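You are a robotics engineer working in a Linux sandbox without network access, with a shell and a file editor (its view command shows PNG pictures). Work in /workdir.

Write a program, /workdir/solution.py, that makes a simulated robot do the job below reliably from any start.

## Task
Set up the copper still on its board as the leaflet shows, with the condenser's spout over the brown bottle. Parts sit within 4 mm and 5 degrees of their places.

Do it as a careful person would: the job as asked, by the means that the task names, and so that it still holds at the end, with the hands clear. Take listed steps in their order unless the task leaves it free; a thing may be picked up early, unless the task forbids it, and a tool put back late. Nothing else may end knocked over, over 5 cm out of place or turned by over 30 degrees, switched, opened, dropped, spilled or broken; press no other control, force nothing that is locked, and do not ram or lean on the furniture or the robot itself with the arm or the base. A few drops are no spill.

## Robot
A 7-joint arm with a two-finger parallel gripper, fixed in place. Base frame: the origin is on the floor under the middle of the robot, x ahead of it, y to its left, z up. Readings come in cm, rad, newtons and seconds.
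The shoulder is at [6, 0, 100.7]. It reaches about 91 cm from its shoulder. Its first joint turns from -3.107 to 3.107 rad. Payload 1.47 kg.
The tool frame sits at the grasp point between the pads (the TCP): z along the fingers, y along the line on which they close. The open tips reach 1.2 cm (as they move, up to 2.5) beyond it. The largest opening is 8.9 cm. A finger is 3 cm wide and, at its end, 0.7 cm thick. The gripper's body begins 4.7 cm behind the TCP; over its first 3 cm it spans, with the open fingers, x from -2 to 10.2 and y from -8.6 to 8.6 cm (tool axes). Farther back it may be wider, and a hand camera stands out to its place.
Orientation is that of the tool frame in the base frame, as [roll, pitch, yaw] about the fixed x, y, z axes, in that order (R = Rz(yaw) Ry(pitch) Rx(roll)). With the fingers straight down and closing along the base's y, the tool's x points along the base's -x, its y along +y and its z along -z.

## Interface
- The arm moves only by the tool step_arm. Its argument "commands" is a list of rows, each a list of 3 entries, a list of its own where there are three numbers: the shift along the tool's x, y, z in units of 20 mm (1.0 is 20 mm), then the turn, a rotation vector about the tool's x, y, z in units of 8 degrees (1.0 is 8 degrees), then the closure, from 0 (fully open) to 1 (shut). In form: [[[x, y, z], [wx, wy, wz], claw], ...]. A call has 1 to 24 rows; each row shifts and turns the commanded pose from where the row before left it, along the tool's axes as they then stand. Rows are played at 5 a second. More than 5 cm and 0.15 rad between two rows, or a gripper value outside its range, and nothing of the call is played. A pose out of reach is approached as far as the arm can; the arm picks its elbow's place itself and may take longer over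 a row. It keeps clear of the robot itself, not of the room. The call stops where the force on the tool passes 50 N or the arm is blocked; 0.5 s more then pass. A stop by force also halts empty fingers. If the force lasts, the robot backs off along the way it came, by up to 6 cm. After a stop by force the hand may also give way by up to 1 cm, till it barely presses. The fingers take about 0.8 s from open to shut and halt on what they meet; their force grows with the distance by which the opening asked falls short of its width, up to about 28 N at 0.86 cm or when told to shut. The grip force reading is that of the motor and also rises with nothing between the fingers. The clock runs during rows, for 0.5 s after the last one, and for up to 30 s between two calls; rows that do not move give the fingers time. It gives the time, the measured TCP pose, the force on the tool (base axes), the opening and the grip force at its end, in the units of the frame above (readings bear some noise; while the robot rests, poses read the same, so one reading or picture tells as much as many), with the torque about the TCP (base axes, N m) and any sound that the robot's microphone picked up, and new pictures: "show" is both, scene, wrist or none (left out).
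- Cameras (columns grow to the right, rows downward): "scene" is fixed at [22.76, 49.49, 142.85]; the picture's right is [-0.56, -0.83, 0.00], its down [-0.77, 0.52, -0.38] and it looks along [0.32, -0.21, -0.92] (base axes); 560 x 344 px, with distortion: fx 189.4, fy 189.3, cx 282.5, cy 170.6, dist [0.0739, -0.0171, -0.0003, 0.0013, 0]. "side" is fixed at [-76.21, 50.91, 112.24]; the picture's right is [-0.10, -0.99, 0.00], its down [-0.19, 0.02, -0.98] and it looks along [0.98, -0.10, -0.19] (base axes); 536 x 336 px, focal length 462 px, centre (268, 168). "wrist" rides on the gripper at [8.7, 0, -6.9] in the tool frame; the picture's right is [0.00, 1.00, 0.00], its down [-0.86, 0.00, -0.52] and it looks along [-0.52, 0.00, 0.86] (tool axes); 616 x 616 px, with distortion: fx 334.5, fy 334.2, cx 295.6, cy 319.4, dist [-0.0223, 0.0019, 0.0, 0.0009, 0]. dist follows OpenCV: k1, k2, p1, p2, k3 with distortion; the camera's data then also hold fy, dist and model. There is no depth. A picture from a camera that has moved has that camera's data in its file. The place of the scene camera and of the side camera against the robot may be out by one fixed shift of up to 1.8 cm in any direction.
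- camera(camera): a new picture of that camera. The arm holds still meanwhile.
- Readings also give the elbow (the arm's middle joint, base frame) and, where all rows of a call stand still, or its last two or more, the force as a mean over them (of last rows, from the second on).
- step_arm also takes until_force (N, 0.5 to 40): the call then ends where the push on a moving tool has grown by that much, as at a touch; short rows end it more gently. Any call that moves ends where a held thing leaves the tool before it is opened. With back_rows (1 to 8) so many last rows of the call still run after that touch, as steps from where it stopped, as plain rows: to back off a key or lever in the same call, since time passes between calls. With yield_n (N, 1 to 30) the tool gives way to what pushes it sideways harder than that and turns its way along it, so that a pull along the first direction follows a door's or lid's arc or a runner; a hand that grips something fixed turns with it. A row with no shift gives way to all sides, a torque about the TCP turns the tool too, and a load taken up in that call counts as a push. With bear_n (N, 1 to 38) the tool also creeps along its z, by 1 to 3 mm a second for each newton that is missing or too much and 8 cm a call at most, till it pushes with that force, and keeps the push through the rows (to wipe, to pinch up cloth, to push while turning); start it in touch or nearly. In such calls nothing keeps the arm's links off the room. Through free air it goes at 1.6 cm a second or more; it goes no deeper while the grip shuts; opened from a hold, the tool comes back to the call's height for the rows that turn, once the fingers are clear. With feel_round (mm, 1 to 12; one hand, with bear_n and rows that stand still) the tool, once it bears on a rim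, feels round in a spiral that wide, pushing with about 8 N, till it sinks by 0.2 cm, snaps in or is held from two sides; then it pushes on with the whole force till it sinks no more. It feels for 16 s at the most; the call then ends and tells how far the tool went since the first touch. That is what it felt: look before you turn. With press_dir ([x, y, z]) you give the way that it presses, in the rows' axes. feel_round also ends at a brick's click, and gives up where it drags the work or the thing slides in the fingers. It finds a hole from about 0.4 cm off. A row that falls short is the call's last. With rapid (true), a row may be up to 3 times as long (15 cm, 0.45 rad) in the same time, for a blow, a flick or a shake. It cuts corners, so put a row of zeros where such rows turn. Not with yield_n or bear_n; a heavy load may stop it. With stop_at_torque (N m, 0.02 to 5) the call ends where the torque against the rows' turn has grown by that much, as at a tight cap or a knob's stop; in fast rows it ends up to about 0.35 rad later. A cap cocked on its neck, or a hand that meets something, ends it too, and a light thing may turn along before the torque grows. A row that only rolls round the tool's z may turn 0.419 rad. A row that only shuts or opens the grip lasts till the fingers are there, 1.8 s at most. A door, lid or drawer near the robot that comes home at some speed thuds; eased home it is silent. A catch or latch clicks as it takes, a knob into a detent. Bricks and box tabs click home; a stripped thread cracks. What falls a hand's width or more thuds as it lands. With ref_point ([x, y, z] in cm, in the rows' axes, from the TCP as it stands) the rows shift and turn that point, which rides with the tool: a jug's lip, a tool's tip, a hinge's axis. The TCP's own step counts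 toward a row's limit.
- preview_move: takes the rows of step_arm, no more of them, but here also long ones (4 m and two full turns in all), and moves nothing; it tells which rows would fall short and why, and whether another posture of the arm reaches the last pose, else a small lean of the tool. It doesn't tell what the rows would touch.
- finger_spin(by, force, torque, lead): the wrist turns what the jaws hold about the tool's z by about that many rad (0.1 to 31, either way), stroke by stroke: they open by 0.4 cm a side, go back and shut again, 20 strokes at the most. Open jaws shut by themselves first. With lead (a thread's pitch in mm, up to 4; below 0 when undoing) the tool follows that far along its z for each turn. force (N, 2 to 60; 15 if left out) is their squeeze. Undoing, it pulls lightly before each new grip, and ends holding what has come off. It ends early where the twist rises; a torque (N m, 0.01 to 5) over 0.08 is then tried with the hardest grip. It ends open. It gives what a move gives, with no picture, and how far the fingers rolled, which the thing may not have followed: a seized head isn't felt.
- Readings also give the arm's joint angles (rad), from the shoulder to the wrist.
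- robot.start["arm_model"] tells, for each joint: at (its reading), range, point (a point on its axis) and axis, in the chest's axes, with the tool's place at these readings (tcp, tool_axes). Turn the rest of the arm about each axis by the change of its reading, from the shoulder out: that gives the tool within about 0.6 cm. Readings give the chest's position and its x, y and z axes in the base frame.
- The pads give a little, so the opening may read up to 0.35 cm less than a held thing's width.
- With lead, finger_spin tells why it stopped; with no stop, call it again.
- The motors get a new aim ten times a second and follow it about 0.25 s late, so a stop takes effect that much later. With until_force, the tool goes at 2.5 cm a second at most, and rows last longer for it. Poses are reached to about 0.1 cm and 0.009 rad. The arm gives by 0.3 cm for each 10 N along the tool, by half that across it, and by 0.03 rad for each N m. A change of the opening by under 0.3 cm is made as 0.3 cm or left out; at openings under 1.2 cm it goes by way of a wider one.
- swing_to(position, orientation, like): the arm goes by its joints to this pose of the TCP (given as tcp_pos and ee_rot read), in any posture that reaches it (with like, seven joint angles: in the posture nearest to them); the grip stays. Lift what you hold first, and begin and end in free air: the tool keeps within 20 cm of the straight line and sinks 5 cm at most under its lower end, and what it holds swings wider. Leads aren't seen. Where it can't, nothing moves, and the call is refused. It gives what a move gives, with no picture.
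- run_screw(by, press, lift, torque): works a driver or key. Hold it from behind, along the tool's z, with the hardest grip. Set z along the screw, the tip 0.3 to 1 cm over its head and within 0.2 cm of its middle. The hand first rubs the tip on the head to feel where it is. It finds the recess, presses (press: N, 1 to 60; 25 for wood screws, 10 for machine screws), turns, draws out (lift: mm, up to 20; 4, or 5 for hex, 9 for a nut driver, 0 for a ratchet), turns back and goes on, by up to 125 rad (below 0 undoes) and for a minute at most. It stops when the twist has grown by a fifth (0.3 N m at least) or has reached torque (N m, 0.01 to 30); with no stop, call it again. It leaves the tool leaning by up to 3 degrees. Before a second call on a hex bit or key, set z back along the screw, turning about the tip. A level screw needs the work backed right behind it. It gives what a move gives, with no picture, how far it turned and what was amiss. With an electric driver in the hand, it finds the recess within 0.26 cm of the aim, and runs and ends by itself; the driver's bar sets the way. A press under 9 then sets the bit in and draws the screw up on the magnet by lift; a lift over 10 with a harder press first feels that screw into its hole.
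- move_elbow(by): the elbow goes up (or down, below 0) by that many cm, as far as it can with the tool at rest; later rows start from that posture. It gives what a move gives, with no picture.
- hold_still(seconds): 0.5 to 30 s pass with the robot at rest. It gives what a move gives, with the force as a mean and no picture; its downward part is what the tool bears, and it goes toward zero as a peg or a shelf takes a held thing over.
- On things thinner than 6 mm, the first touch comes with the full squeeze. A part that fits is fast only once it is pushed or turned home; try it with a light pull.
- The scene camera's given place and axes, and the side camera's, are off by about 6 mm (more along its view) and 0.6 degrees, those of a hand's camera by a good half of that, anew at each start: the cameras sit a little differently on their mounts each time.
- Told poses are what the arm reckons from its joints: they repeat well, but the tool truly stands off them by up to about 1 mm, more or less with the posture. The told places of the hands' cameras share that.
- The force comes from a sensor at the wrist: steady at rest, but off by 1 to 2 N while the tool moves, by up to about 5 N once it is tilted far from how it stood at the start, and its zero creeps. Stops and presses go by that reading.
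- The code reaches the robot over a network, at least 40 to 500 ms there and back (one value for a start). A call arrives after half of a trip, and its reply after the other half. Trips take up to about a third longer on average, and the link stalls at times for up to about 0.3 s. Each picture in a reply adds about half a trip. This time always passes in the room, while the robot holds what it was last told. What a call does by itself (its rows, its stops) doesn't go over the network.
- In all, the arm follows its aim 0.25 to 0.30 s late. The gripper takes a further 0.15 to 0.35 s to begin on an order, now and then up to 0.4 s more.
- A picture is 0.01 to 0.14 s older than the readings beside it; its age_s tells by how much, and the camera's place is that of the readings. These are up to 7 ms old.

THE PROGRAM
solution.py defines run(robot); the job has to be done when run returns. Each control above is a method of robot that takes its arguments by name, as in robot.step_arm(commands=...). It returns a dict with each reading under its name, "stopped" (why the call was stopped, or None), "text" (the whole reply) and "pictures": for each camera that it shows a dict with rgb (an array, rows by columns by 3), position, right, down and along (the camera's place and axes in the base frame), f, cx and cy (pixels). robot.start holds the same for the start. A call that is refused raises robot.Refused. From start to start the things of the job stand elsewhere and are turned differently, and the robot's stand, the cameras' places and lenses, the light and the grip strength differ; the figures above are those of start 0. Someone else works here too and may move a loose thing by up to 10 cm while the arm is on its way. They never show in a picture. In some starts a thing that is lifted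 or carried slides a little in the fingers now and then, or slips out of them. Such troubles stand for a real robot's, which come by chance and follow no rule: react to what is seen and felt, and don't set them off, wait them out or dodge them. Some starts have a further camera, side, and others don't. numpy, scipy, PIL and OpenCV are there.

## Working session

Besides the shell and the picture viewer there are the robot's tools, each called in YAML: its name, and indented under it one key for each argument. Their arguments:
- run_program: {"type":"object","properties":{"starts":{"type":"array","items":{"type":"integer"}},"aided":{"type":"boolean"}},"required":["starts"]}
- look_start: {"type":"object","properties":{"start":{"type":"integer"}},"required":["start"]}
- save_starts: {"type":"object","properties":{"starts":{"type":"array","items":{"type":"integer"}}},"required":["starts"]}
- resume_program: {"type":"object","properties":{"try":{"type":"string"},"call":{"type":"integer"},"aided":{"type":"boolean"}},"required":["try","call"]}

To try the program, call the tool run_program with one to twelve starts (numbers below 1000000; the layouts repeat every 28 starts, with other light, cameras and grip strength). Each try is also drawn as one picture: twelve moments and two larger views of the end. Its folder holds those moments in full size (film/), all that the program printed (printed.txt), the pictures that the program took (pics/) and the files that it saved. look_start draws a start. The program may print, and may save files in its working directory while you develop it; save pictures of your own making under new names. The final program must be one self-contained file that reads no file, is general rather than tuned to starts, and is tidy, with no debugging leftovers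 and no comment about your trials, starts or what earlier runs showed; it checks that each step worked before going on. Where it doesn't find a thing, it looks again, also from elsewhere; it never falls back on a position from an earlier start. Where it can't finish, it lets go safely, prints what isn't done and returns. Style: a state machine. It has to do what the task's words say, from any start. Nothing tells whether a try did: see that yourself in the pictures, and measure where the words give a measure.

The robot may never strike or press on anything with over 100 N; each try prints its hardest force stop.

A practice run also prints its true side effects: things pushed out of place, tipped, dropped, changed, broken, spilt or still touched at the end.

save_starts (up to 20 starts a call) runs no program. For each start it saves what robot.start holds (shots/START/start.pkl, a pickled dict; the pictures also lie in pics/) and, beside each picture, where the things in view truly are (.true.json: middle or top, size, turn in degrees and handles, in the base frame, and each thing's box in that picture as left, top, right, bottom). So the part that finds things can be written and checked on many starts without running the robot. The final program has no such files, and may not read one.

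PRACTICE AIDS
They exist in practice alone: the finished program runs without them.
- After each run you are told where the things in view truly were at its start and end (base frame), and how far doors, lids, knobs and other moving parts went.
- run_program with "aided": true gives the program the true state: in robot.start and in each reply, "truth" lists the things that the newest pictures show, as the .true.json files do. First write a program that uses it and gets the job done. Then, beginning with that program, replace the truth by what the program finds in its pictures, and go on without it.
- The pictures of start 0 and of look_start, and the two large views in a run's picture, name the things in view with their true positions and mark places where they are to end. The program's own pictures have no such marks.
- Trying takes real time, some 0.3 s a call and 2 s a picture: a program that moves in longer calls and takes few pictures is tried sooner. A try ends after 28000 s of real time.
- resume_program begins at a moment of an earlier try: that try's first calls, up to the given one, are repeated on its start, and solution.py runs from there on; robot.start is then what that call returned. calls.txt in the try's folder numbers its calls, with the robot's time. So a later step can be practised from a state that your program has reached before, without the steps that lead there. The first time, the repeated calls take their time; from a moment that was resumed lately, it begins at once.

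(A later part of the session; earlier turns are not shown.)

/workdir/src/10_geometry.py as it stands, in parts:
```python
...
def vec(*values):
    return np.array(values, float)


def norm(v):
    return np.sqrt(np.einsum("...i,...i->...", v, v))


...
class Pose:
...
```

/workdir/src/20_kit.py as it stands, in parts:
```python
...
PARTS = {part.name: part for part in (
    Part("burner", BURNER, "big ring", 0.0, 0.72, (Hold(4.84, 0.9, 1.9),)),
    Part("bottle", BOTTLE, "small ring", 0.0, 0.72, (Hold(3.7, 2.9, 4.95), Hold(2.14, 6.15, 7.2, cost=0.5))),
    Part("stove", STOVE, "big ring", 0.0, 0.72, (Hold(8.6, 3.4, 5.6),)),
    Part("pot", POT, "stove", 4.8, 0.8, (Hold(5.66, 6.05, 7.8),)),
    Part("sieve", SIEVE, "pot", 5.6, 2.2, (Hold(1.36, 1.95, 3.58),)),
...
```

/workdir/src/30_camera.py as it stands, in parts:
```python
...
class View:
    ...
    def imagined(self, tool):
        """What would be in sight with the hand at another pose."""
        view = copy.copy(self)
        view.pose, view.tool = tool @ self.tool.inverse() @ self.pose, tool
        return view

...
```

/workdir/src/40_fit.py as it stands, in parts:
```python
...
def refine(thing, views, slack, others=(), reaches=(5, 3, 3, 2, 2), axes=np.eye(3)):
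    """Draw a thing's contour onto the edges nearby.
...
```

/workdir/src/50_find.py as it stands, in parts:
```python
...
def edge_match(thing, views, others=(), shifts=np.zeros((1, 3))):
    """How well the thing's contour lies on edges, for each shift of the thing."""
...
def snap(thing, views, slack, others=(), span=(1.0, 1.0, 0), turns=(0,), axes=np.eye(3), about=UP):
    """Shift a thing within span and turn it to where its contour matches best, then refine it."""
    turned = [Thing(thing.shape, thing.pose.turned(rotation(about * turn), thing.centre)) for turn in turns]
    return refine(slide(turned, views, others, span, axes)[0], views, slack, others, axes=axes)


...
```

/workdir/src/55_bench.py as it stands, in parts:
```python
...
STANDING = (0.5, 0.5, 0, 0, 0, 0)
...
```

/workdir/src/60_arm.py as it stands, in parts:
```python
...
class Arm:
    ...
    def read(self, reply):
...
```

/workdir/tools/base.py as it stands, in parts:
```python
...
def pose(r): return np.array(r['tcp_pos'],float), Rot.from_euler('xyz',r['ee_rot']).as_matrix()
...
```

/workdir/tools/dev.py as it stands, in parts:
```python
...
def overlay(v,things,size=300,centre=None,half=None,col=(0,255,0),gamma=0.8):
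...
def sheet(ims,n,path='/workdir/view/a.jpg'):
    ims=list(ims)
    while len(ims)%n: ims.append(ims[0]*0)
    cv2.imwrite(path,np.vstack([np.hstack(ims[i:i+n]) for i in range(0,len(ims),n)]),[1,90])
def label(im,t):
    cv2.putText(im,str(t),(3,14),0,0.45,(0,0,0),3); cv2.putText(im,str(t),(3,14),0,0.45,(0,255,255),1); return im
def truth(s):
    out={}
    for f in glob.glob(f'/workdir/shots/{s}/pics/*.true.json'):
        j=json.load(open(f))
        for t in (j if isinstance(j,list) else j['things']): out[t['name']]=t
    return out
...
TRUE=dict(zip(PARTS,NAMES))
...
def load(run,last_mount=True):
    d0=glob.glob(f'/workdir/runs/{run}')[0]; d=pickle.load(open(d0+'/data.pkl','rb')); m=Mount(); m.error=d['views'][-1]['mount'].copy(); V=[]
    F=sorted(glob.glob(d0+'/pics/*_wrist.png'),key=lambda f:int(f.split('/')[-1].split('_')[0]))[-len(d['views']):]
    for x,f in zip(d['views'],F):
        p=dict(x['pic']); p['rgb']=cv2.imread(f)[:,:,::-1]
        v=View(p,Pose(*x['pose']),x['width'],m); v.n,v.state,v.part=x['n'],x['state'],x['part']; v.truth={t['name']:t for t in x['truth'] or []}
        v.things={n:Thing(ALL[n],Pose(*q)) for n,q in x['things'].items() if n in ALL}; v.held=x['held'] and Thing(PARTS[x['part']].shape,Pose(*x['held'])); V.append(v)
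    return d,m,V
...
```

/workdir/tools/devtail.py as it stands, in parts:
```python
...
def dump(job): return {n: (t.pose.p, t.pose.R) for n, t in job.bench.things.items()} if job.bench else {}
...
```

```bash
cd /workdir; cat tools/dev.py tools/devtail.py tools/build.sh tools/brief.py tools/slides.py tools/t_survey.py; ls runs; ls /tmp/*.py
```

```text
import glob, pickle, sys, os, time, json
import numpy as np
np.set_printoptions(precision=2,suppress=True,linewidth=170)
for _f in sorted(glob.glob('/workdir/src/[0-8]*.py')): exec(compile(open(_f).read(),_f,'exec'))
def views1():
    m=Mount(); m.error=np.load('/workdir/tools/corr1.npy'); V=[]
    for f in sorted(glob.glob('/workdir/runs/006_start1/v_*.pkl'))+sorted(glob.glob('/workdir/runs/005_start1/v_*.pkl')):
        d=pickle.load(open(f,'rb')); w=[6.69,4.41,2.2,0][len(V)-24] if d['tag']=='claw' else 8.87
        v=View(d['pic'],Pose(d['pos'],Rotation.from_euler('xyz',d['rot']).as_matrix()),w,m); v.tag=d['tag']; V.append(v)
    return V
def overlay(v,things,size=300,centre=None,half=None,col=(0,255,0),gamma=0.8):
    P=[v.project(p(s.contour(p.local(v.pose.p))[0])) for s,p in things]; A=np.vstack(P) if P else np.zeros((1,2))
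    c=(A.max(0)+A.min(0))/2 if centre is None else np.array(centre,float); h=max(np.ptp(A,axis=0).max()/2*1.15+4,12) if half is None else half
    k=size/(2*h); M=np.array([[-k,0,size/2+k*c[0]],[0,-k,size/2+k*c[1]]])
    im=cv2.warpAffine(v.rgb[:,:,::-1].copy(),M,(size,size),flags=cv2.INTER_CUBIC); im=(255*(im/255.)**gamma).astype(np.uint8)
    for q in P:
        for u,ok in zip(q@M[:,:2].T+M[:,2],v.shows(q)):
            if abs(u).max()<5000: cv2.circle(im,tuple((u*16).round().astype(int).tolist()),14,col if ok else (0,0,255),-1,cv2.LINE_AA,4)
    return im
def sheet(ims,n,path='/workdir/view/a.jpg'):
    ims=list(ims)
    while len(ims)%n: ims.append(ims[0]*0)
    cv2.imwrite(path,np.vstack([np.hstack(ims[i:i+n]) for i in range(0,len(ims),n)]),[1,90])
def label(im,t):
    cv2.putText(im,str(t),(3,14),0,0.45,(0,0,0),3); cv2.putText(im,str(t),(3,14),0,0.45,(0,255,255),1); return im
def truth(s):
    out={}
    for f in glob.glob(f'/workdir/shots/{s}/pics/*.true.json'):
        j=json.load(open(f))
        for t in (j if isinstance(j,list) else j['things']): out[t['name']]=t
    return out
def table_frame(s):
    "pose of start-1-like table frame in the base frame of start s"
    t=truth(s)['swan neck pipe']
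    yaw=rad(t['yaw']+90); c=np.array(t['centre'],float)
    R=rotation(UP*yaw)
    t1=truth(1)['swan neck pipe']
    return Pose(c-R@np.array(t1['centre']),R)
def survey(s,cal=True,aim=False):
    f=sorted(glob.glob(f'/workdir/runs/00[89]_start{s}/data.pkl'))[-1]; d=pickle.load(open(f,'rb')); m=Mount(); V=[]
    c=f'/workdir/tools/mount{s}.npy'
    if cal and os.path.exists(c): m.error=np.load(c)
    for x in d['views']:
        v=View(x['pic'],Pose(*x['pose']),x['width'],m); v.tag=x['tag']
        if aim: v.told=Pose(*x['aim'])@Pose(*x['pose']).inverse()@v.told; v.update()
        V.append(v)
    return m,V
STARTS=[0,2,3,5,8,11,17,20,23,25,27]
NAMES={'spirit burner':BURNER,'receiver bottle':BOTTLE,'stove ring':STOVE,'copper pot':POT,'herb sieve':SIEVE,'herb column':COLUMN,'onion head':HEAD,'condenser cup':CUP,'cooling coil':COIL,'swan neck pipe':PIPE,'dial thermometer':DIAL}
def true_pose(t):
    n=t['name']; yaw=rad(t['yaw']); c=np.array(t['centre'],float); c[2]=t['foot_top_z'][0]
    if n=='condenser cup': c-=level(yaw,2.05)
    if n=='swan neck pipe': c-=level(yaw,5.8)
    return Pose.upright(c,yaw)
def true_things(s):
    T=truth(s); out={n:Thing(sh,true_pose(T[n])) for n,sh in NAMES.items()}
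    out['board']=Thing(BOARD,table_frame(s)@Pose((48.3,-0.44,73))); out['rack']=Thing(RACK,out['swan neck pipe'].pose)
    return out
TRUE=dict(zip(PARTS,NAMES))
ALL={**{n:p.shape for n,p in PARTS.items()},**{n:f[0] for n,f in FITTINGS.items()},'leaflet':LEAFLET,'foot':LEAFLET_FOOT,'rack':RACK}
def load(run,last_mount=True):
    d0=glob.glob(f'/workdir/runs/{run}')[0]; d=pickle.load(open(d0+'/data.pkl','rb')); m=Mount(); m.error=d['views'][-1]['mount'].copy(); V=[]
    F=sorted(glob.glob(d0+'/pics/*_wrist.png'),key=lambda f:int(f.split('/')[-1].split('_')[0]))[-len(d['views']):]
    for x,f in zip(d['views'],F):
        p=dict(x['pic']); p['rgb']=cv2.imread(f)[:,:,::-1]
        v=View(p,Pose(*x['pose']),x['width'],m); v.n,v.state,v.part=x['n'],x['state'],x['part']; v.truth={t['name']:t for t in x['truth'] or []}
        v.things={n:Thing(ALL[n],Pose(*q)) for n,q in x['things'].items() if n in ALL}; v.held=x['held'] and Thing(PARTS[x['part']].shape,Pose(*x['held'])); V.append(v)
    return d,m,V
def bench_at(v):
    b=Bench(v.things['plank'].pose); b.things=dict(v.things); b.cluttered=False; return b
def whole(v,things=(),size=400,text=None):
    return label(overlay(v,[(t.shape,t.pose) for t in things],size,(308,308),308),text or '%d %s %s'%(v.n,v.state,v.part))


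# ---- development recorder (not part of the program)
import pickle, time, traceback
np.set_printoptions(precision=2, suppress=True, linewidth=200)
TRUE = dict(zip(PARTS, ['spirit burner','receiver bottle','stove ring','copper pot','herb sieve','herb column','onion head','condenser cup','cooling coil','swan neck pipe','dial thermometer']))
LOG = open('log.txt', 'w'); REC = dict(views=[], states=[], truth={}); CUR = dict(state='', job=None)
def log(*a): print(*a, file=LOG, flush=True)
def true_foot(name):
    t = REC['truth'].get(TRUE.get(name))
    if not t: return None
    c = vec(*t['centre']); c[2] = t['foot_top_z'][0]
    return c - level(rad(t['yaw']), {'cup': 2.05, 'pipe': 5.8}.get(name, 0)), t.get('tilt'), t['yaw']
class Recorder:
    def __init__(self, robot): self.robot, self.start, self.Refused, self.n = robot, robot.start, robot.Refused, 0; self.note(robot.start)
    def note(self, r):
        for t in r.get('truth') or []: REC['truth'][t['name']] = t
    def __getattr__(self, name):
        def call(**k):
            r = getattr(self.robot, name)(**k); self.n += 1; self.note(r)
            if r.get('stopped') or ('until_force' in k and CUR['state'] == 'seat') or any(w in r['text'] for w in ('thud', 'click', 'sound')):
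                log('    #%d %s' % (self.n, name), 'until', k.get('until_force'), np.array(r['tcp_pos']), 'F', np.array(r['wrist_force']), 'T', np.array(r['torque']), 'w', r['grip_width'], 'foot %.2f' % ((Pose(r['tcp_pos'], CUR['job'].arm.pose.R) @ CUR['job'].held.pose).p[2] - CUR['job'].bench.frame.p[2]) if CUR['job'].held else '', '|', str(r.get('stopped')).replace('the force on the tool changed by as much as was asked', 'touch').split(';')[0][:110], [l for l in r['text'].split('\n') if 'sound' in l or 'thud' in l] or '')
            if name == 'camera':
                job = CUR['job']; p = dict(r['pictures']['wrist']); p['rgb'] = None
                REC['views'].append(dict(n=self.n, pic=p, state=CUR['state'], part=job.part and job.part.name, pose=(job.arm.pose.p, job.arm.pose.R), width=job.arm.width, truth=r.get('truth'), held=job.held and (job.held.pose.p, job.held.pose.R), things=dump(job), mount=job.arm.mount.error.copy()))
            return r
        return call
def dump(job): return {n: (t.pose.p, t.pose.R) for n, t in job.bench.things.items()} if job.bench else {}
def traced(name):
    f = getattr(Job, name)
    def g(self):
        CUR['state'] = name; t = time.process_time(); before = self.held
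        try: nxt = f(self)
        except Exception: log(traceback.format_exc()); raise
        x = ''
        def err(n, pose):
            tf = true_foot(n)
            return '%s %s' % (n, '' if tf is None else 'err %s tilt %s yaw %.0f' % (pose.p - tf[0], tf[1], np.degrees(wrap(pose.yaw - rad(tf[2])))))
        p = self.part and self.part.name
        if name == 'identify': x = 'missing %s fallen %s' % ([q.name for q in self.bench.missing()], [(n, round(np.degrees(t.pose.lean))) for n, t in self.bench.things.items() if n in PARTS and t.pose.lean > .05])
        if name == 'choose' and self.handling and p in self.bench.things: x = '%s cost %.1f hand %s' % (p, self.handling.cost, np.degrees(hand_angles(self.bench.things[p].pose @ self.handling.hand)).round())
        if name in ('approach', 'check') and p in self.bench.things: x = err(p, self.bench.things[p].pose) + ' at %s' % self.bench.frame.local(self.bench.things[p].pose.p)
        if name == 'grasp': x = 'w %.2f' % self.arm.width
        if name == 'align' and self.held: x = 'refit ' * (before is not self.held) + err(p, self.arm.pose @ self.held.pose) + ' '.join(' | ' + err(n, self.bench.things[n].pose) for n in self.bench.bases(self.part) if n in self.bench.things)
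        if name == 'seat' and self.held: x = 'off %s' % (self.arm.pose.p - self.seated_hand().p)
        log('%4d %5.0fs %-9s cpu %4.1f -> %s %s' % (self.arm.robot.n, self.arm.reply['time_s'], name, time.process_time() - t, nxt and nxt.__name__, x))
        return nxt
    g.__name__ = name; setattr(Job, name, g)
for _n in STATES: hasattr(Job, _n) and traced(_n)
def run(robot):
    job = CUR['job'] = Job(Recorder(robot))
    try: job.run()
    finally:
        REC['start'] = {k: v for k, v in robot.start.items() if k != 'pictures'}; pickle.dump(REC, open('data.pkl', 'wb'))
#!/bin/sh
# build.sh [final]
cd /workdir
if [ "$1" = final ]; then cat src/*.py > solution.py; else
(cat src/[1-8]*.py; echo; echo 'STATES="find_board survey look_again identify choose approach grasp lift dropped carry align seat release check inspect give_up withdraw park put_down".split()'; cat tools/devtail.py) > solution.py; fi
python -m py_compile solution.py
import sys,glob,re
normal={('find_board','survey'),('survey','identify'),('choose','approach'),('approach','grasp'),('grasp','lift'),('lift','carry'),('carry','align'),('align','seat'),('seat','release'),('release','check'),('check','choose'),('inspect','withdraw'),('withdraw','None')}
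mx=int(sys.argv[2]) if len(sys.argv)>2 else 14
for d in sorted(glob.glob('/workdir/runs/%s*'%sys.argv[1]),key=lambda d:int(d.split('start')[-1])):
    L=open(d+'/log.txt').read().split('\n'); out=[]; part=''; touches=[]
    for l in L:
        m=re.match(r'\s*(\d+)\s+(\d+)s (\w+)\s+cpu\s+\S+ -> (\w+) ?(.*)',l)
        if m:
            if m[3]=='choose': part=m[5].split(' ')[0]
            if m[3]=='seat' and len(touches)>1: out.append('   %s touches %s'%(part,touches))
            if m[3]=='seat': touches=[]
            if ((m[3],m[4]) not in normal and m[5]!='missing [] fallen []') or 'refit' in m[5]: out.append('%s %s %s>%s %s'%(m[1],part,m[3],m[4],m[5][:110]))
        elif '| None' in l and '[\'' not in l: pass
        elif 'touch' in l and 'until 7' in l: touches.append(re.search(r'foot (\S+)',l)[1])
        elif l.strip(): out.append(l[:200])
    print('==',d.split('/')[-1],len(out)); print(*out[:mx],sep='\n')
exec(open('/workdir/tools/dev.py').read())
for d0 in sorted(glob.glob('/workdir/runs/%s*'%sys.argv[1])):
    d=pickle.load(open(d0+'/data.pkl','rb')); out=[]
    for x in d['views']:
        if x['held']:
            t={t['name']:t for t in x['truth'] or []}.get(TRUE[x['part']])
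            if t:
                P=Pose(*x['pose'])@Pose(*x['held']); sh=PARTS[x['part']].shape
                c=P(vec({'cup':2.05,'pipe':5.8}.get(x['part'],0),0,sh.height/2)); e=np.array(t['centre'])-c
                if abs(e[2])>0.33 or norm(e[:2])>0.35 or abs(t['tilt']-np.degrees(P.lean))>1.5: out.append('%d %s world %s tool %s tilt %d/%.0f handtilt %.0f w %.2f'%(x['n'],x['part'],e,e@x['pose'][1],t['tilt'],np.degrees(P.lean),np.degrees(hand_angles(Pose(*x['pose']))[1]),x['width']))
    print(d0.split('/')[-1],*out,sep='\n   ')
exec(open('/workdir/tools/dev.py').read())
for s in STARTS:
    m,V=survey(s); T=true_things(s); t=time.time()
    f=find_board(V[:3],73.6,V[1].pose.p); b=Bench(f); t1=time.time(); b.measure_fixtures(V); t2=time.time(); D=b.search(V[3:]); out=[]
    for (n,sh),p in zip(NAMES.items(),PARTS):
        th=b.things.get(p)
        if th is None: out.append(p+' MISSING '+str([(round(norm(x.centre-truth(s)[n]['centre']),1),round(np.degrees(x.pose.lean)),round(match(x,V[3:],b.others()),2)) for q,x in D if q.name==p][:4])); continue
        tr=truth(s)[n]; e=norm(th.pose.p-T[n].pose.p) if tr['tilt']<5 else norm(th.centre-tr['centre'])
        out.append('%s %.1f/%d'%(p[:4],e,100*match(th,V[3:],b.others(p)))+(' y%.0f'%np.degrees(wrap(th.pose.yaw-T[n].pose.yaw)) if PARTS[p].keyed else '')+(' lean%.0f(%d)'%(np.degrees(th.pose.lean),tr['tilt']) if th.pose.lean>.02 or tr['tilt']>2 else ''))
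    print('%2d'%s,*out,'%.0f %.0f %.0f'%(t1-t,t2-t1,time.time()-t2))
002_start1
004_start1
005_start1
006_start1
007_start1
008_start0
008_start3
009_start11
009_start14
009_start17
009_start2
009_start20
009_start23
009_start25
009_start27
009_start5
009_start8
010_start1
011_start1
012_start4
013_start4
014_start10
014_start11
014_start2
014_start5
014_start6
014_start7
014_start8
014_start9
015_start8
/tmp/a.py
/tmp/probe.py
/tmp/survey.py
/tmp/t1.py
/tmp/t10.py
/tmp/t11.py
/tmp/t12.py
/tmp/t2.py
/tmp/t3.py
/tmp/t4.py
/tmp/t5.py
/tmp/t6.py
/tmp/t7.py
/tmp/t8.py
/tmp/t9.py
```

```bash
cd /workdir; ls runs/013_start4 runs/013_start4/film | head -50; cat /tmp/t3.py /tmp/t4.py; sed -n 1,200p runs/014_start5/log.txt | cut -c1-190 | head -120
```

```text
runs/013_start4:
calls.txt
data.pkl
film
film.png
log.txt
pics
printed.txt
solution.py

runs/013_start4/film:
00_0s.png
01_28s.png
02_66s.png
03_84s.png
04_109s.png
05_142s.png
06_184s.png
07_232s.png
08_288s.png
09_339s.png
10_424s.png
11_524s.png
exec(open('/workdir/tools/dev.py').read())
for s in range(28):
    st=pickle.load(open(f'/workdir/shots/{s}/start.pkl','rb')); kin=Kinematics(st); T=true_things(s); b=Bench(T['board'].pose)
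    b.set_leaflet(b.frame@Pose((6.3,-10.5,0),rotation(vec(0,LEAFLET_LEAN,0))))
    for n,p in zip(NAMES,PARTS): b.accept(PARTS[p],T[n],[])
    out=[]; t=time.time()
    for p in PARTS.values():
        H=handlings(kin,p,b.things[p.name].pose,b.place(p),b.obstacles(p.name))
        if H:
            h=H[0]; out.append('%s %.1f/%d'%(p.name[:3],h.cost,round(np.degrees(hand_angles(h.hand)[1]))))
        else: out.append(p.name.upper()+'(%d)'%len(grips(kin,p,b.things[p.name].pose,b.obstacles(p.name))))
        b.things[p.name]=Thing(p.shape,b.place(p))
    print('%2d'%s,*out,'%.0fs'%(time.time()-t),flush=True)
exec(open('/workdir/tools/dev.py').read())
for s,name in [(0,'column'),(3,'column'),(4,'column'),(8,'column'),(10,'column'),(23,'column'),(27,'column'),(11,'column'),(12,'column'),(25,'column'),(25,'head'),(1,'thermometer'),(20,'thermometer'),(5,'burner'),(27,'burner'),(21,'bottle'),(26,'stove')]:
    st=pickle.load(open(f'/workdir/shots/{s}/start.pkl','rb')); kin=Kinematics(st); T=true_things(s); b=Bench(T['board'].pose)
    b.set_leaflet(b.frame@Pose((6.3,-10.5,0),rotation(vec(0,LEAFLET_LEAN,0))))
    for n,p in zip(NAMES,PARTS): b.accept(PARTS[p],T[n],[])
    for p in PARTS.values():
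        if p.name==name: break
        b.things[p.name]=Thing(p.shape,b.place(p))
    pose=b.things[name].pose; ob=b.obstacles(name); names=[n for n in b.things if n!=name]+['table','surr']; hold=p.holds[0]
    O=list(itertools.product(HEADINGS,TILTS[:-1])); hands=[Pose(pose.p,b.frame.R)@hand_on(hold,*o)[0] for o in O]
    G=np.minimum.reduce([Planner(kin,hand_balls(hold.opening),ob).gaps([backed(h,l) for h in hands]) for l in (0,3,6)])
    j,sp,fa=kin.solve(*stacked(hands)); F=clearance(fa,np.array(6.),ob); G2=np.minimum(G,F)
    g=np.where(sp>0.5,G2.min(0),-99); i=g.argmax()
    print(s,name,b.frame.local(pose.p)[:2].round(1),'dist %.0f'%norm(pose.p-kin.shoulder),'reach',(sp>0.5).sum(),'free',(G.min(0)>.1).sum(),'best',np.degrees(O[i]).round(),'%.1f'%g[i],[(names[k],G[k,i].round(1),F[k,i].round(1)) for k in np.argsort(G2[:,i])[:3]])
   7     9s find_board cpu  2.2 -> survey 
  22    34s survey    cpu  5.1 -> identify 
  22    34s identify  cpu  9.4 -> choose missing [] fallen []
  22    34s choose    cpu  0.2 -> approach burner cost 6.5 hand [-155.  -30.   -0.]
  27    58s approach  cpu  0.9 -> grasp burner err [ 0.2   0.12 -0.05] tilt 0 yaw 54 at [16.76 19.92  0.  ]
  31    66s grasp     cpu  0.0 -> lift w 4.77
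  32    67s lift      cpu  0.0 -> carry 
  37    76s carry     cpu  4.0 -> align 
  37    76s align     cpu  0.5 -> seat refit burner err [ 0.1  -0.14  0.14] tilt 0 yaw 54 | big ring 
    #40 step_arm until 7.0 [43.36 46.28 78.24] F [ 0.6  0.6 -0.2] T [-0.15  0.06 -0.07] w 4.77 foot 1.79 | stopped in row 15: touch 
  40    84s seat      cpu  0.2 -> release off [-0.01  0.06  0.19]
  42    87s release   cpu  0.0 -> check 
  43    87s check     cpu  0.2 -> choose burner err [ 0.28 -0.2  -0.05] tilt 0 yaw 54 at [0.06 7.02 1.6 ]
  43    87s choose    cpu  0.9 -> approach bottle cost 0.6 hand [25. 10. -0.]
  47    95s approach  cpu  1.0 -> grasp bottle err [-0.01 -0.09 -0.05] tilt 0 yaw -88 at [ -8.67 -10.95   0.  ]
  51   103s grasp     cpu  0.0 -> lift w 3.68
  52   104s lift      cpu  0.0 -> carry 
  57   111s carry     cpu  0.7 -> align 
  57   111s align     cpu  0.4 -> seat bottle err [ 0.06  0.04 -0.11] tilt 0 yaw -87 | small ring 
    #60 step_arm until 7.0 [56.13 33.33 80.13] F [0.9 0.  0.4] T [-0.02  0.1  -0.01] w 3.68 foot 1.59 | stopped in row 16: touch 
  60   120s seat      cpu  0.3 -> release off [ 0.03 -0.04 -0.01]
  62   124s release   cpu  0.0 -> check 
  63   124s check     cpu  0.1 -> choose bottle err [ 0.    0.04 -0.05] tilt 0 yaw -87 at [ -0.09 -10.85   1.6 ]
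  63   124s choose    cpu  0.4 -> approach stove cost 0.1 hand [85. 10. -0.]
  68   134s approach  cpu  1.0 -> grasp stove err [ 0.05 -0.06 -0.05] tilt 0 yaw 90 at [-1.02 27.8   0.  ]
  72   141s grasp     cpu  0.0 -> lift w 8.56
  73   142s lift      cpu  0.0 -> carry 
  78   148s carry     cpu  0.7 -> align 
  78   148s align     cpu  0.5 -> seat stove err [ 0.   -0.02 -0.03] tilt 0 yaw 90 | big ring 
    #81 step_arm until 7.0 [43.42 46.31 79.65] F [0.1 0.2 0.3] T [-0.06 -0.02  0.02] w 8.56 foot 1.58 | stopped in row 16: touch 
  81   156s seat      cpu  0.3 -> release off [-0.06  0.05 -0.02]
  83   160s release   cpu  0.0 -> check 
  84   160s check     cpu  0.2 -> choose stove err [ 0.09 -0.03 -0.05] tilt 0 yaw 90 at [0.04 7.27 1.6 ]
  84   160s choose    cpu  0.7 -> approach pot cost 0.0 hand [65. 10. -0.]
  88   166s approach  cpu  1.0 -> grasp pot err [ 0.09 -0.04 -0.05] tilt 0 yaw -98 at [-13.35  28.68   0.  ]
  92   173s grasp     cpu  0.0 -> lift w 5.57
  93   175s lift      cpu  0.0 -> carry 
  98   180s carry     cpu  0.7 -> align 
  98   180s align     cpu  0.5 -> seat pot err [ 0.04  0.02 -0.02] tilt 0 yaw -98 | stove err [ 0.1  -0.01 -0.05] tilt 0 yaw 90
    #101 step_arm until 7.0 [43.56 46.13 87.99] F [ 0.4 -0.1  0.1] T [0.   0.04 0.03] w 5.57 foot 6.41 | stopped in row 16: touch 
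 101   188s seat      cpu  0.2 -> release off [0.07 0.01 0.01]
 103   191s release   cpu  0.0 -> check 
 104   191s check     cpu  0.2 -> choose pot err [ 0.04  0.   -0.05] tilt 0 yaw -98 at [0.17 7.2  6.4 ]
 104   191s choose    cpu  0.5 -> approach sieve cost 1.3 hand [45. 10. -0.]
 108   197s approach  cpu  0.9 -> grasp sieve err [ 0.07 -0.04 -0.05] tilt 0 yaw -108 at [-8.82 14.41  0.  ]
 112   204s grasp     cpu  0.0 -> lift w 1.41
 113   205s lift      cpu  0.0 -> carry 
 118   210s carry     cpu  0.8 -> align 
 118   210s align     cpu  0.5 -> seat refit sieve err [-0.18 -0.13 -0.28] tilt 0 yaw -108 | pot err [ 0.03 -0.01 -0.05] tilt 0 yaw -98
    #121 step_arm until 7.0 [43.64 46.2  89.72] F [ 0.1  0.2 -0.7] T [0. 0. 0.] w 1.41 foot 11.81 | None 
    #122 step_arm until 7.0 [43.64 46.21 89.7 ] F [0.1 0.  0.3] T [0.01 0.02 0.01] w 1.41 foot 11.79 | stopped in row 5: touch 
 122   222s seat      cpu  0.3 -> release off [-0.06 -0.02 -0.21]
 124   225s release   cpu  0.0 -> check 
 125   225s check     cpu  0.2 -> choose sieve err [ 0.04 -0.03 -0.05] tilt 0 yaw -108 at [ 0.29  7.18 12.  ]
 125   225s choose    cpu  0.5 -> approach column cost 0.1 hand [75. 20. -0.]
 129   231s approach  cpu  0.9 -> grasp column err [ 0.04 -0.08 -0.05] tilt 0 yaw 93 at [ 8.58 18.89  0.  ]
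 133   238s grasp     cpu  0.0 -> lift w 5.68
 134   240s lift      cpu  0.0 -> carry 
 139   246s carry     cpu  0.9 -> align 
 139   246s align     cpu  0.6 -> seat column err [ 0.06 -0.04 -0.07] tilt 0 yaw 93 | pot err [ 0.06  0.04 -0.05] tilt 0 yaw -98
    #142 step_arm until 7.0 [43.64 46.21 91.46] F [-0.1 -0.2  0.5] T [ 0.02 -0.04  0.  ] w 5.68 foot 13.22 | stopped in row 18: touch 
 142   254s seat      cpu  0.2 -> release off [0.06 0.09 0.02]
 144   257s release   cpu  0.0 -> check 
 145   257s check     cpu  0.2 -> choose column err [ 0.11 -0.05 -0.05] tilt 0 yaw 93 at [ 0.26  7.18 13.2 ]
 145   257s choose    cpu  0.2 -> approach head cost 3.2 hand [-155.  -30.   -0.]
 149   265s approach  cpu  0.8 -> grasp head err [ 0.22  0.14 -0.05] tilt 0 yaw 45 at [12.81 30.1   0.  ]
 153   273s grasp     cpu  0.0 -> lift w 1.95
 154   274s lift      cpu  0.0 -> carry 
 159   279s carry     cpu  0.4 -> align 
 159   279s align     cpu  0.5 -> seat head err [ 0.22 -0.14 -0.05] tilt 0 yaw 44 | column err [ 0.19 -0.02 -0.05] tilt 0 yaw 93
    #162 step_arm until 7.0 [43.27 46.55 98.73] F [ 0.8  0.1 -0.7] T [-0.07  0.01 -0.05] w 1.95 foot 17.41 | stopped in row 18: touch 
 162   287s seat      cpu  0.1 -> release off [-0.08 -0.03  0.01]
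 164   290s release   cpu  0.0 -> check 
 165   290s check     cpu  0.1 -> choose head err [ 0.23 -0.11 -0.05] tilt 0 yaw 44 at [ 0.3  7.2 17.4]
 165   290s choose    cpu  0.5 -> approach cup cost 0.1 hand [23. 10. -0.]
 169   299s approach  cpu  0.8 -> grasp cup err [ 0.04 -0.03 -0.05] tilt 0 yaw -0 at [-12.45 -20.94   0.  ]
 173   306s grasp     cpu  0.0 -> lift w 5.76
 174   308s lift      cpu  0.0 -> carry 
 179   318s carry     cpu  2.0 -> align 
 179   318s align     cpu  0.5 -> seat cup err [0.01 0.01 0.01] tilt 0 yaw -0 | stand 
    #182 step_arm until 7.0 [51.33 38.   89.  ] F [0.4 0.1 0. ] T [ 0.   -0.02  0.  ] w 5.76 foot 9.72 | stopped in row 19: touch 
 182   326s seat      cpu  0.2 -> release off [-0.01 -0.04  0.02]
 184   329s release   cpu  0.0 -> check 
 185   329s check     cpu  0.2 -> choose cup err [ 0.07  0.03 -0.05] tilt 0 yaw -1 at [-0.06 -4.19  9.7 ]
 185   329s choose    cpu  0.5 -> approach coil cost 0.3 hand [25. 20. -0.]
 189   335s approach  cpu  0.8 -> grasp coil err [ 0.06 -0.04 -0.05] tilt 0 yaw 148 at [ -1.29 -23.33   0.  ]
 193   342s grasp     cpu  0.0 -> lift w 1.92
 194   344s lift      cpu  0.0 -> carry 
 199   349s carry     cpu  0.9 -> align 
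 199   349s align     cpu  0.5 -> seat coil err [ 0.11  0.02 -0.1 ] tilt 0 yaw 148 | cup err [ 0.1   0.03 -0.05] tilt 0 yaw -0
    #202 step_arm until 7.0 [51.3  37.88 96.95] F [ 0.   0.3 -1.3] T [-0.01 -0.03 -0.01] w 1.92 foot 14.10 | None 
    #203 step_arm until 7.0 [51.39 37.85 94.09] F [ 0.1  0.  -0.9] T [ 0.02 -0.01  0.01] w 1.92 foot 11.24 | None 
    #204 step_arm until 7.0 [51.37 37.88 92.95] F [-1.3 -1.   4.1] T [-0.07  0.04  0.  ] w 1.92 foot 10.10 | None 
 204   367s seat      cpu  0.2 -> release off [ 0.06  0.06 -0.  ]
 206   371s release   cpu  0.0 -> check 
 207   371s check     cpu  0.2 -> choose coil err [ 0.16  0.12 -0.05] tilt 0 yaw 148 at [ 0.22 -4.26 10.1 ]
 207   371s choose    cpu  0.5 -> approach pipe cost 0.0 hand [45. 10. -0.]
 211   376s approach  cpu  0.8 -> grasp pipe err [ 0.03  0.01 -0.05] tilt 0 yaw -0 at [-15.52   6.06   0.8 ]
 215   384s grasp     cpu  0.0 -> lift w 1.57
 216   386s lift      cpu  0.0 -> carry 
 221   391s carry     cpu  0.6 -> align 
 221   391s align     cpu  0.5 -> seat pipe err [0.1  0.1  0.01] tilt 0 yaw -1 | head err [ 0.15 -0.08 -0.05] tilt 0 yaw 44  | coil err [ 0.2   0.01 -0.05] tilt 0 yaw 148
    #224 step_arm until 7.0 [ 44.78  45.24 103.64] F [-0.1  0.  -0.2] T [-0.01  0.01 -0.01] w 1.57 foot 17.51 | None 
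    #225 step_arm until 7.0 [ 44.78  45.26 103.62] F [-0.2 -0.4  3.7] T [-0.07  0.06 -0.02] w 1.57 foot 17.49 | None 
 225   401s seat      cpu  0.1 -> release off [ 0.1   0.13 -0.01]
 227   405s release   cpu  0.0 -> check 
 228   405s check     cpu  0.1 -> choose pipe err [ 0.03 -0.06 -0.05] tilt 0 yaw -0 at [ 0.3   7.23 17.5 ]
 228   405s choose    cpu  0.4 -> approach thermometer cost 2.3 hand [85. 20. -0.]
 232   412s approach  cpu  0.8 -> grasp thermometer err [ 0.01 -0.   -0.05] tilt 0 yaw 93 at [ -3.29 -14.07   0.  ]
 236   420s grasp     cpu  0.0 -> lift w 2.96
 237   421s lift      cpu  0.0 -> carry 
 242   427s carry     cpu  0.5 -> align 
 242   427s align     cpu  0.4 -> seat thermometer err [-0.01  0.05 -0.03] tilt 1 yaw 94 | pipe err [ 0.04 -0.06 -0.05] tilt 0 yaw 1
    #245 step_arm until 7.0 [ 44.82  45.16 105.43] F [-0.3  0.1  1.6] T [ 0.   -0.02 -0.01] w 2.96 foot 27.31 | None 
    #246 step_arm until 7.0 [ 44.81  45.16 105.42] F [-0.4  0.   4.6] T [-0.05  0.02 -0.01] w 2.96 foot 27.30 | None 
 246   437s seat      cpu  0.1 -> release off [ 0.09  0.08 -0.  ]
 248   440s release   cpu  0.0 -> check 
 249   440s check     cpu  0.1 -> choose thermometer err [-0.01  0.06 -0.05] tilt 0 yaw 94 at [ 0.32  5.71 27.3 ]
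 249   440s choose    cpu  0.0 -> inspect thermometer cost 2.3 hand [55. 20. -0.]
 249   440s inspect   cpu  0.0 -> withdraw 
```

View /workdir/start0/pics/000_side.png

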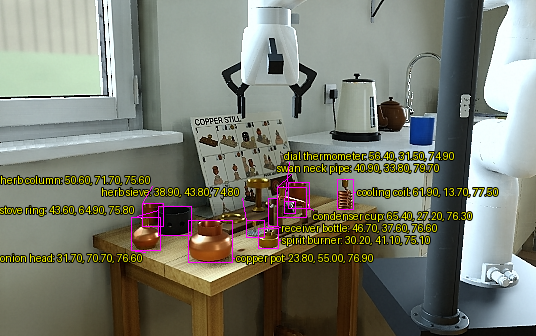

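```bash
cd /workdir; cat > /tmp/h1.py <<'E'
exec(open('/workdir/tools/dev.py').read())
runs=[r.split('/')[-1] for r in sorted(glob.glob('/workdir/runs/01[34]*'))]
res={}
for r in runs:
    d,m,V=load(r)
    groups={}
    for v in V:
        if v.state=='carry' and v.held: groups.setdefault((v.part,v.held.pose.p.tobytes()),[]).append(v)
    for (p,_),vs in groups.items():
        for v in vs:
            t=v.truth.get(TRUE[p])
            if not t: continue
            P=v.tool@v.held.pose; sh=PARTS[p].shape
            c0=vec({'cup':2.05,'pipe':5.8}.get(p,0),0,sh.height/2)
            e=(np.array(t['centre'])-P(c0))@v.tool.R
            riding=[v.imagined(Pose())]
            f=snap(v.held,riding,(0.3,0.02,0.3,0.003,0.01,0.003),span=(0.9,0,0.9))
            res.setdefault(p,[]).append((r,v.n,e,f.pose(c0)-v.held.pose(c0),edge_match(f,riding)[0],edge_match(v.held,riding)[0]))
pickle.dump(res,open('/tmp/h1.pkl','wb'))
for p,L in res.items():
    E=np.array([x[3]-x[2] for x in L])[:,[0,2]]
    print(p,len(L),'median',np.median(E,0),'mad',1.48*np.median(abs(E-np.median(E,0)),0),'outl',(norm(E-np.median(E,0))>0.3).sum(),'score %.2f'%np.median([x[4] for x in L]))
E
python /tmp/h1.py; python /tmp/t4.py
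```

```text
burner 29 median [-0.11  0.01] mad [0.09 0.09] outl 5 score 0.29
bottle 27 median [-0.04  0.04] mad [0.14 0.07] outl 3 score 0.27
stove 31 median [-0.07  0.05] mad [0.07 0.06] outl 0 score 0.42
pot 27 median [-0.06  0.07] mad [0.05 0.04] outl 0 score 0.34
sieve 27 median [-0.28  0.28] mad [0.14 0.16] outl 3 score 0.36
column 22 median [-0.12  0.11] mad [0.07 0.06] outl 0 score 0.36
head 21 median [-0.2   0.16] mad [0.15 0.04] outl 0 score 0.27
cup 18 median [-0.06  0.05] mad [0.04 0.08] outl 1 score 0.28
coil 18 median [ 0.01 -0.01] mad [0.06 0.07] outl 0 score 0.27
pipe 18 median [-0.12  0.12] mad [0.08 0.1 ] outl 0 score 0.30
thermometer 18 median [-0.05  0.09] mad [0.09 0.1 ] outl 3 score 0.28
0 column [18.2 20.3] dist 89 reach 8 free 0 best [ 0. 40.] -7.3 [('table', np.float64(-7.3), np.float64(1.1)), ('surr', np.float64(-2.4), np.float64(3.0)), ('leaflet', np.float64(1.6), np.float64(3.0))]
3 column [11.8 14.4] dist 68 reach 211 free 0 best [80. 50.] -8.7 [('table', np.float64(-8.7), np.float64(3.0)), ('leaflet', np.float64(-4.4), np.float64(3.0)), ('pot', np.float64(-1.4), np.float64(3.0))]
4 column [14.  17.9] dist 74 reach 162 free 0 best [80. 50.] -8.7 [('table', np.float64(-8.7), np.float64(3.0)), ('leaflet', np.float64(-5.3), np.float64(3.0)), ('surr', np.float64(0.1), np.float64(3.0))]
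8 column [13.2 15.3] dist 69 reach 210 free 0 best [160.  10.] -8.7 [('table', np.float64(-8.7), np.float64(3.0)), ('surr', np.float64(-6.2), np.float64(1.7)), ('leaflet', np.float64(-1.6), np.float64(0.8))]
10 column [16.4 22.3] dist 80 reach 73 free 0 best [ 0. 10.] -6.9 [('table', np.float64(-6.9), np.float64(3.0)), ('surr', np.float64(-4.8), np.float64(3.0)), ('head', np.float64(2.0), np.float64(3.0))]
23 column [16.  16.3] dist 81 reach 55 free 0 best [180. -15.] -7.2 [('table', np.float64(-7.2), np.float64(3.0)), ('surr', np.float64(-1.7), np.float64(3.0)), ('leaflet', np.float64(-1.2), np.float64(3.0))]
27 column [17.8 16.4] dist 74 reach 161 free 0 best [ 0. 10.] -6.3 [('surr', np.float64(-6.3), np.float64(3.0)), ('table', np.float64(-6.2), np.float64(3.0)), ('leaflet', np.float64(0.7), np.float64(3.0))]
11 column [ 9.7 14.3] dist 73 reach 165 free 0 best [70. 50.] -8.7 [('table', np.float64(-8.7), np.float64(3.0)), ('leaflet', np.float64(-2.5), np.float64(3.0)), ('pot', np.float64(-2.0), np.float64(3.0))]
12 column [12.3 15.3] dist 68 reach 212 free 0 best [70. 50.] -8.7 [('table', np.float64(-8.7), np.float64(3.0)), ('leaflet', np.float64(-3.2), np.float64(3.0)), ('pot', np.float64(-1.5), np.float64(3.0))]
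25 column [12.8 17.7] dist 83 reach 37 free 0 best [50. 50.] -8.7 [('table', np.float64(-8.7), np.float64(3.0)), ('pot', np.float64(-3.0), np.float64(3.0)), ('leaflet', np.float64(-1.9), np.float64(3.0))]
25 head [13.1 28. ] dist 86 reach 24 free 0 best [ 0. 30.] -7.5 [('table', np.float64(-7.5), np.float64(3.0)), ('surr', np.float64(-2.0), np.float64(3.0)), ('plank', np.float64(3.0), np.float64(3.0))]
1 thermometer [-6.6  6.5] dist 46 reach 212 free 0 best [0. 0.] -8.5 [('table', np.float64(-8.5), np.float64(3.0)), ('head', np.float64(-3.4), np.float64(3.0)), ('pot', np.float64(-2.0), np.float64(3.0))]
20 thermometer [-6.2 -0.3] dist 52 reach 235 free 0 best [0. 0.] -8.7 [('table', np.float64(-8.7), np.float64(3.0)), ('cup', np.float64(-0.7), np.float64(3.0)), ('pot', np.float64(-0.4), np.float64(3.0))]
5 burner [16.6 20. ] dist 83 reach 41 free 0 best [ 0. 20.] -7.9 [('table', np.float64(-7.9), np.float64(3.0)), ('surr', np.float64(-3.2), np.float64(3.0)), ('leaflet', np.float64(1.6), np.float64(3.0))]
27 burner [11.7 25.7] dist 72 reach 178 free 0 best [0. 0.] -8.8 [('table', np.float64(-8.8), np.float64(3.0)), ('surr', np.float64(-1.7), np.float64(3.0)), ('head', np.float64(1.8), np.float64(3.0))]
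21 bottle [ -3.4 -34.4] dist 67 reach 215 free 0 best [90.  0.] -4.1 [('table', np.float64(-4.1), np.float64(3.0)), ('surr', np.float64(-3.0), np.float64(3.0)), ('plank', np.float64(3.0), np.float64(3.0))]
26 stove [14.6 19.4] dist 78 reach 97 free 0 best [ 0. 40.] -7.9 [('table', np.float64(-7.9), np.float64(3.0)), ('surr', np.float64(-0.1), np.float64(3.0)), ('leaflet', np.float64(0.0), np.float64(3.0))]
```

```bash
cd /workdir; cat > /tmp/h2.py <<'E'
exec(open('/workdir/tools/dev.py').read())
d,m,V=load(sys.argv[1]); ims=[]
for p in sys.argv[2:]:
    vs=[v for v in V if v.part==p and v.state=='carry']
    v=vs[1]; ims.append(label(overlay(v,[(v.held.shape,v.tool@v.held.pose)],480),p+' held'))
    v=[v for v in V if v.part==p and v.state=='approach'][-1]
    f=refine(v.things[p],[v],STANDING)
    ims.append(label(overlay(v,[(f.shape,f.pose)],480),p+' hover'))
sheet(ims,4)
E
python /tmp/h2.py 014_start10 burner sieve head column
```

```text
(no output)
```

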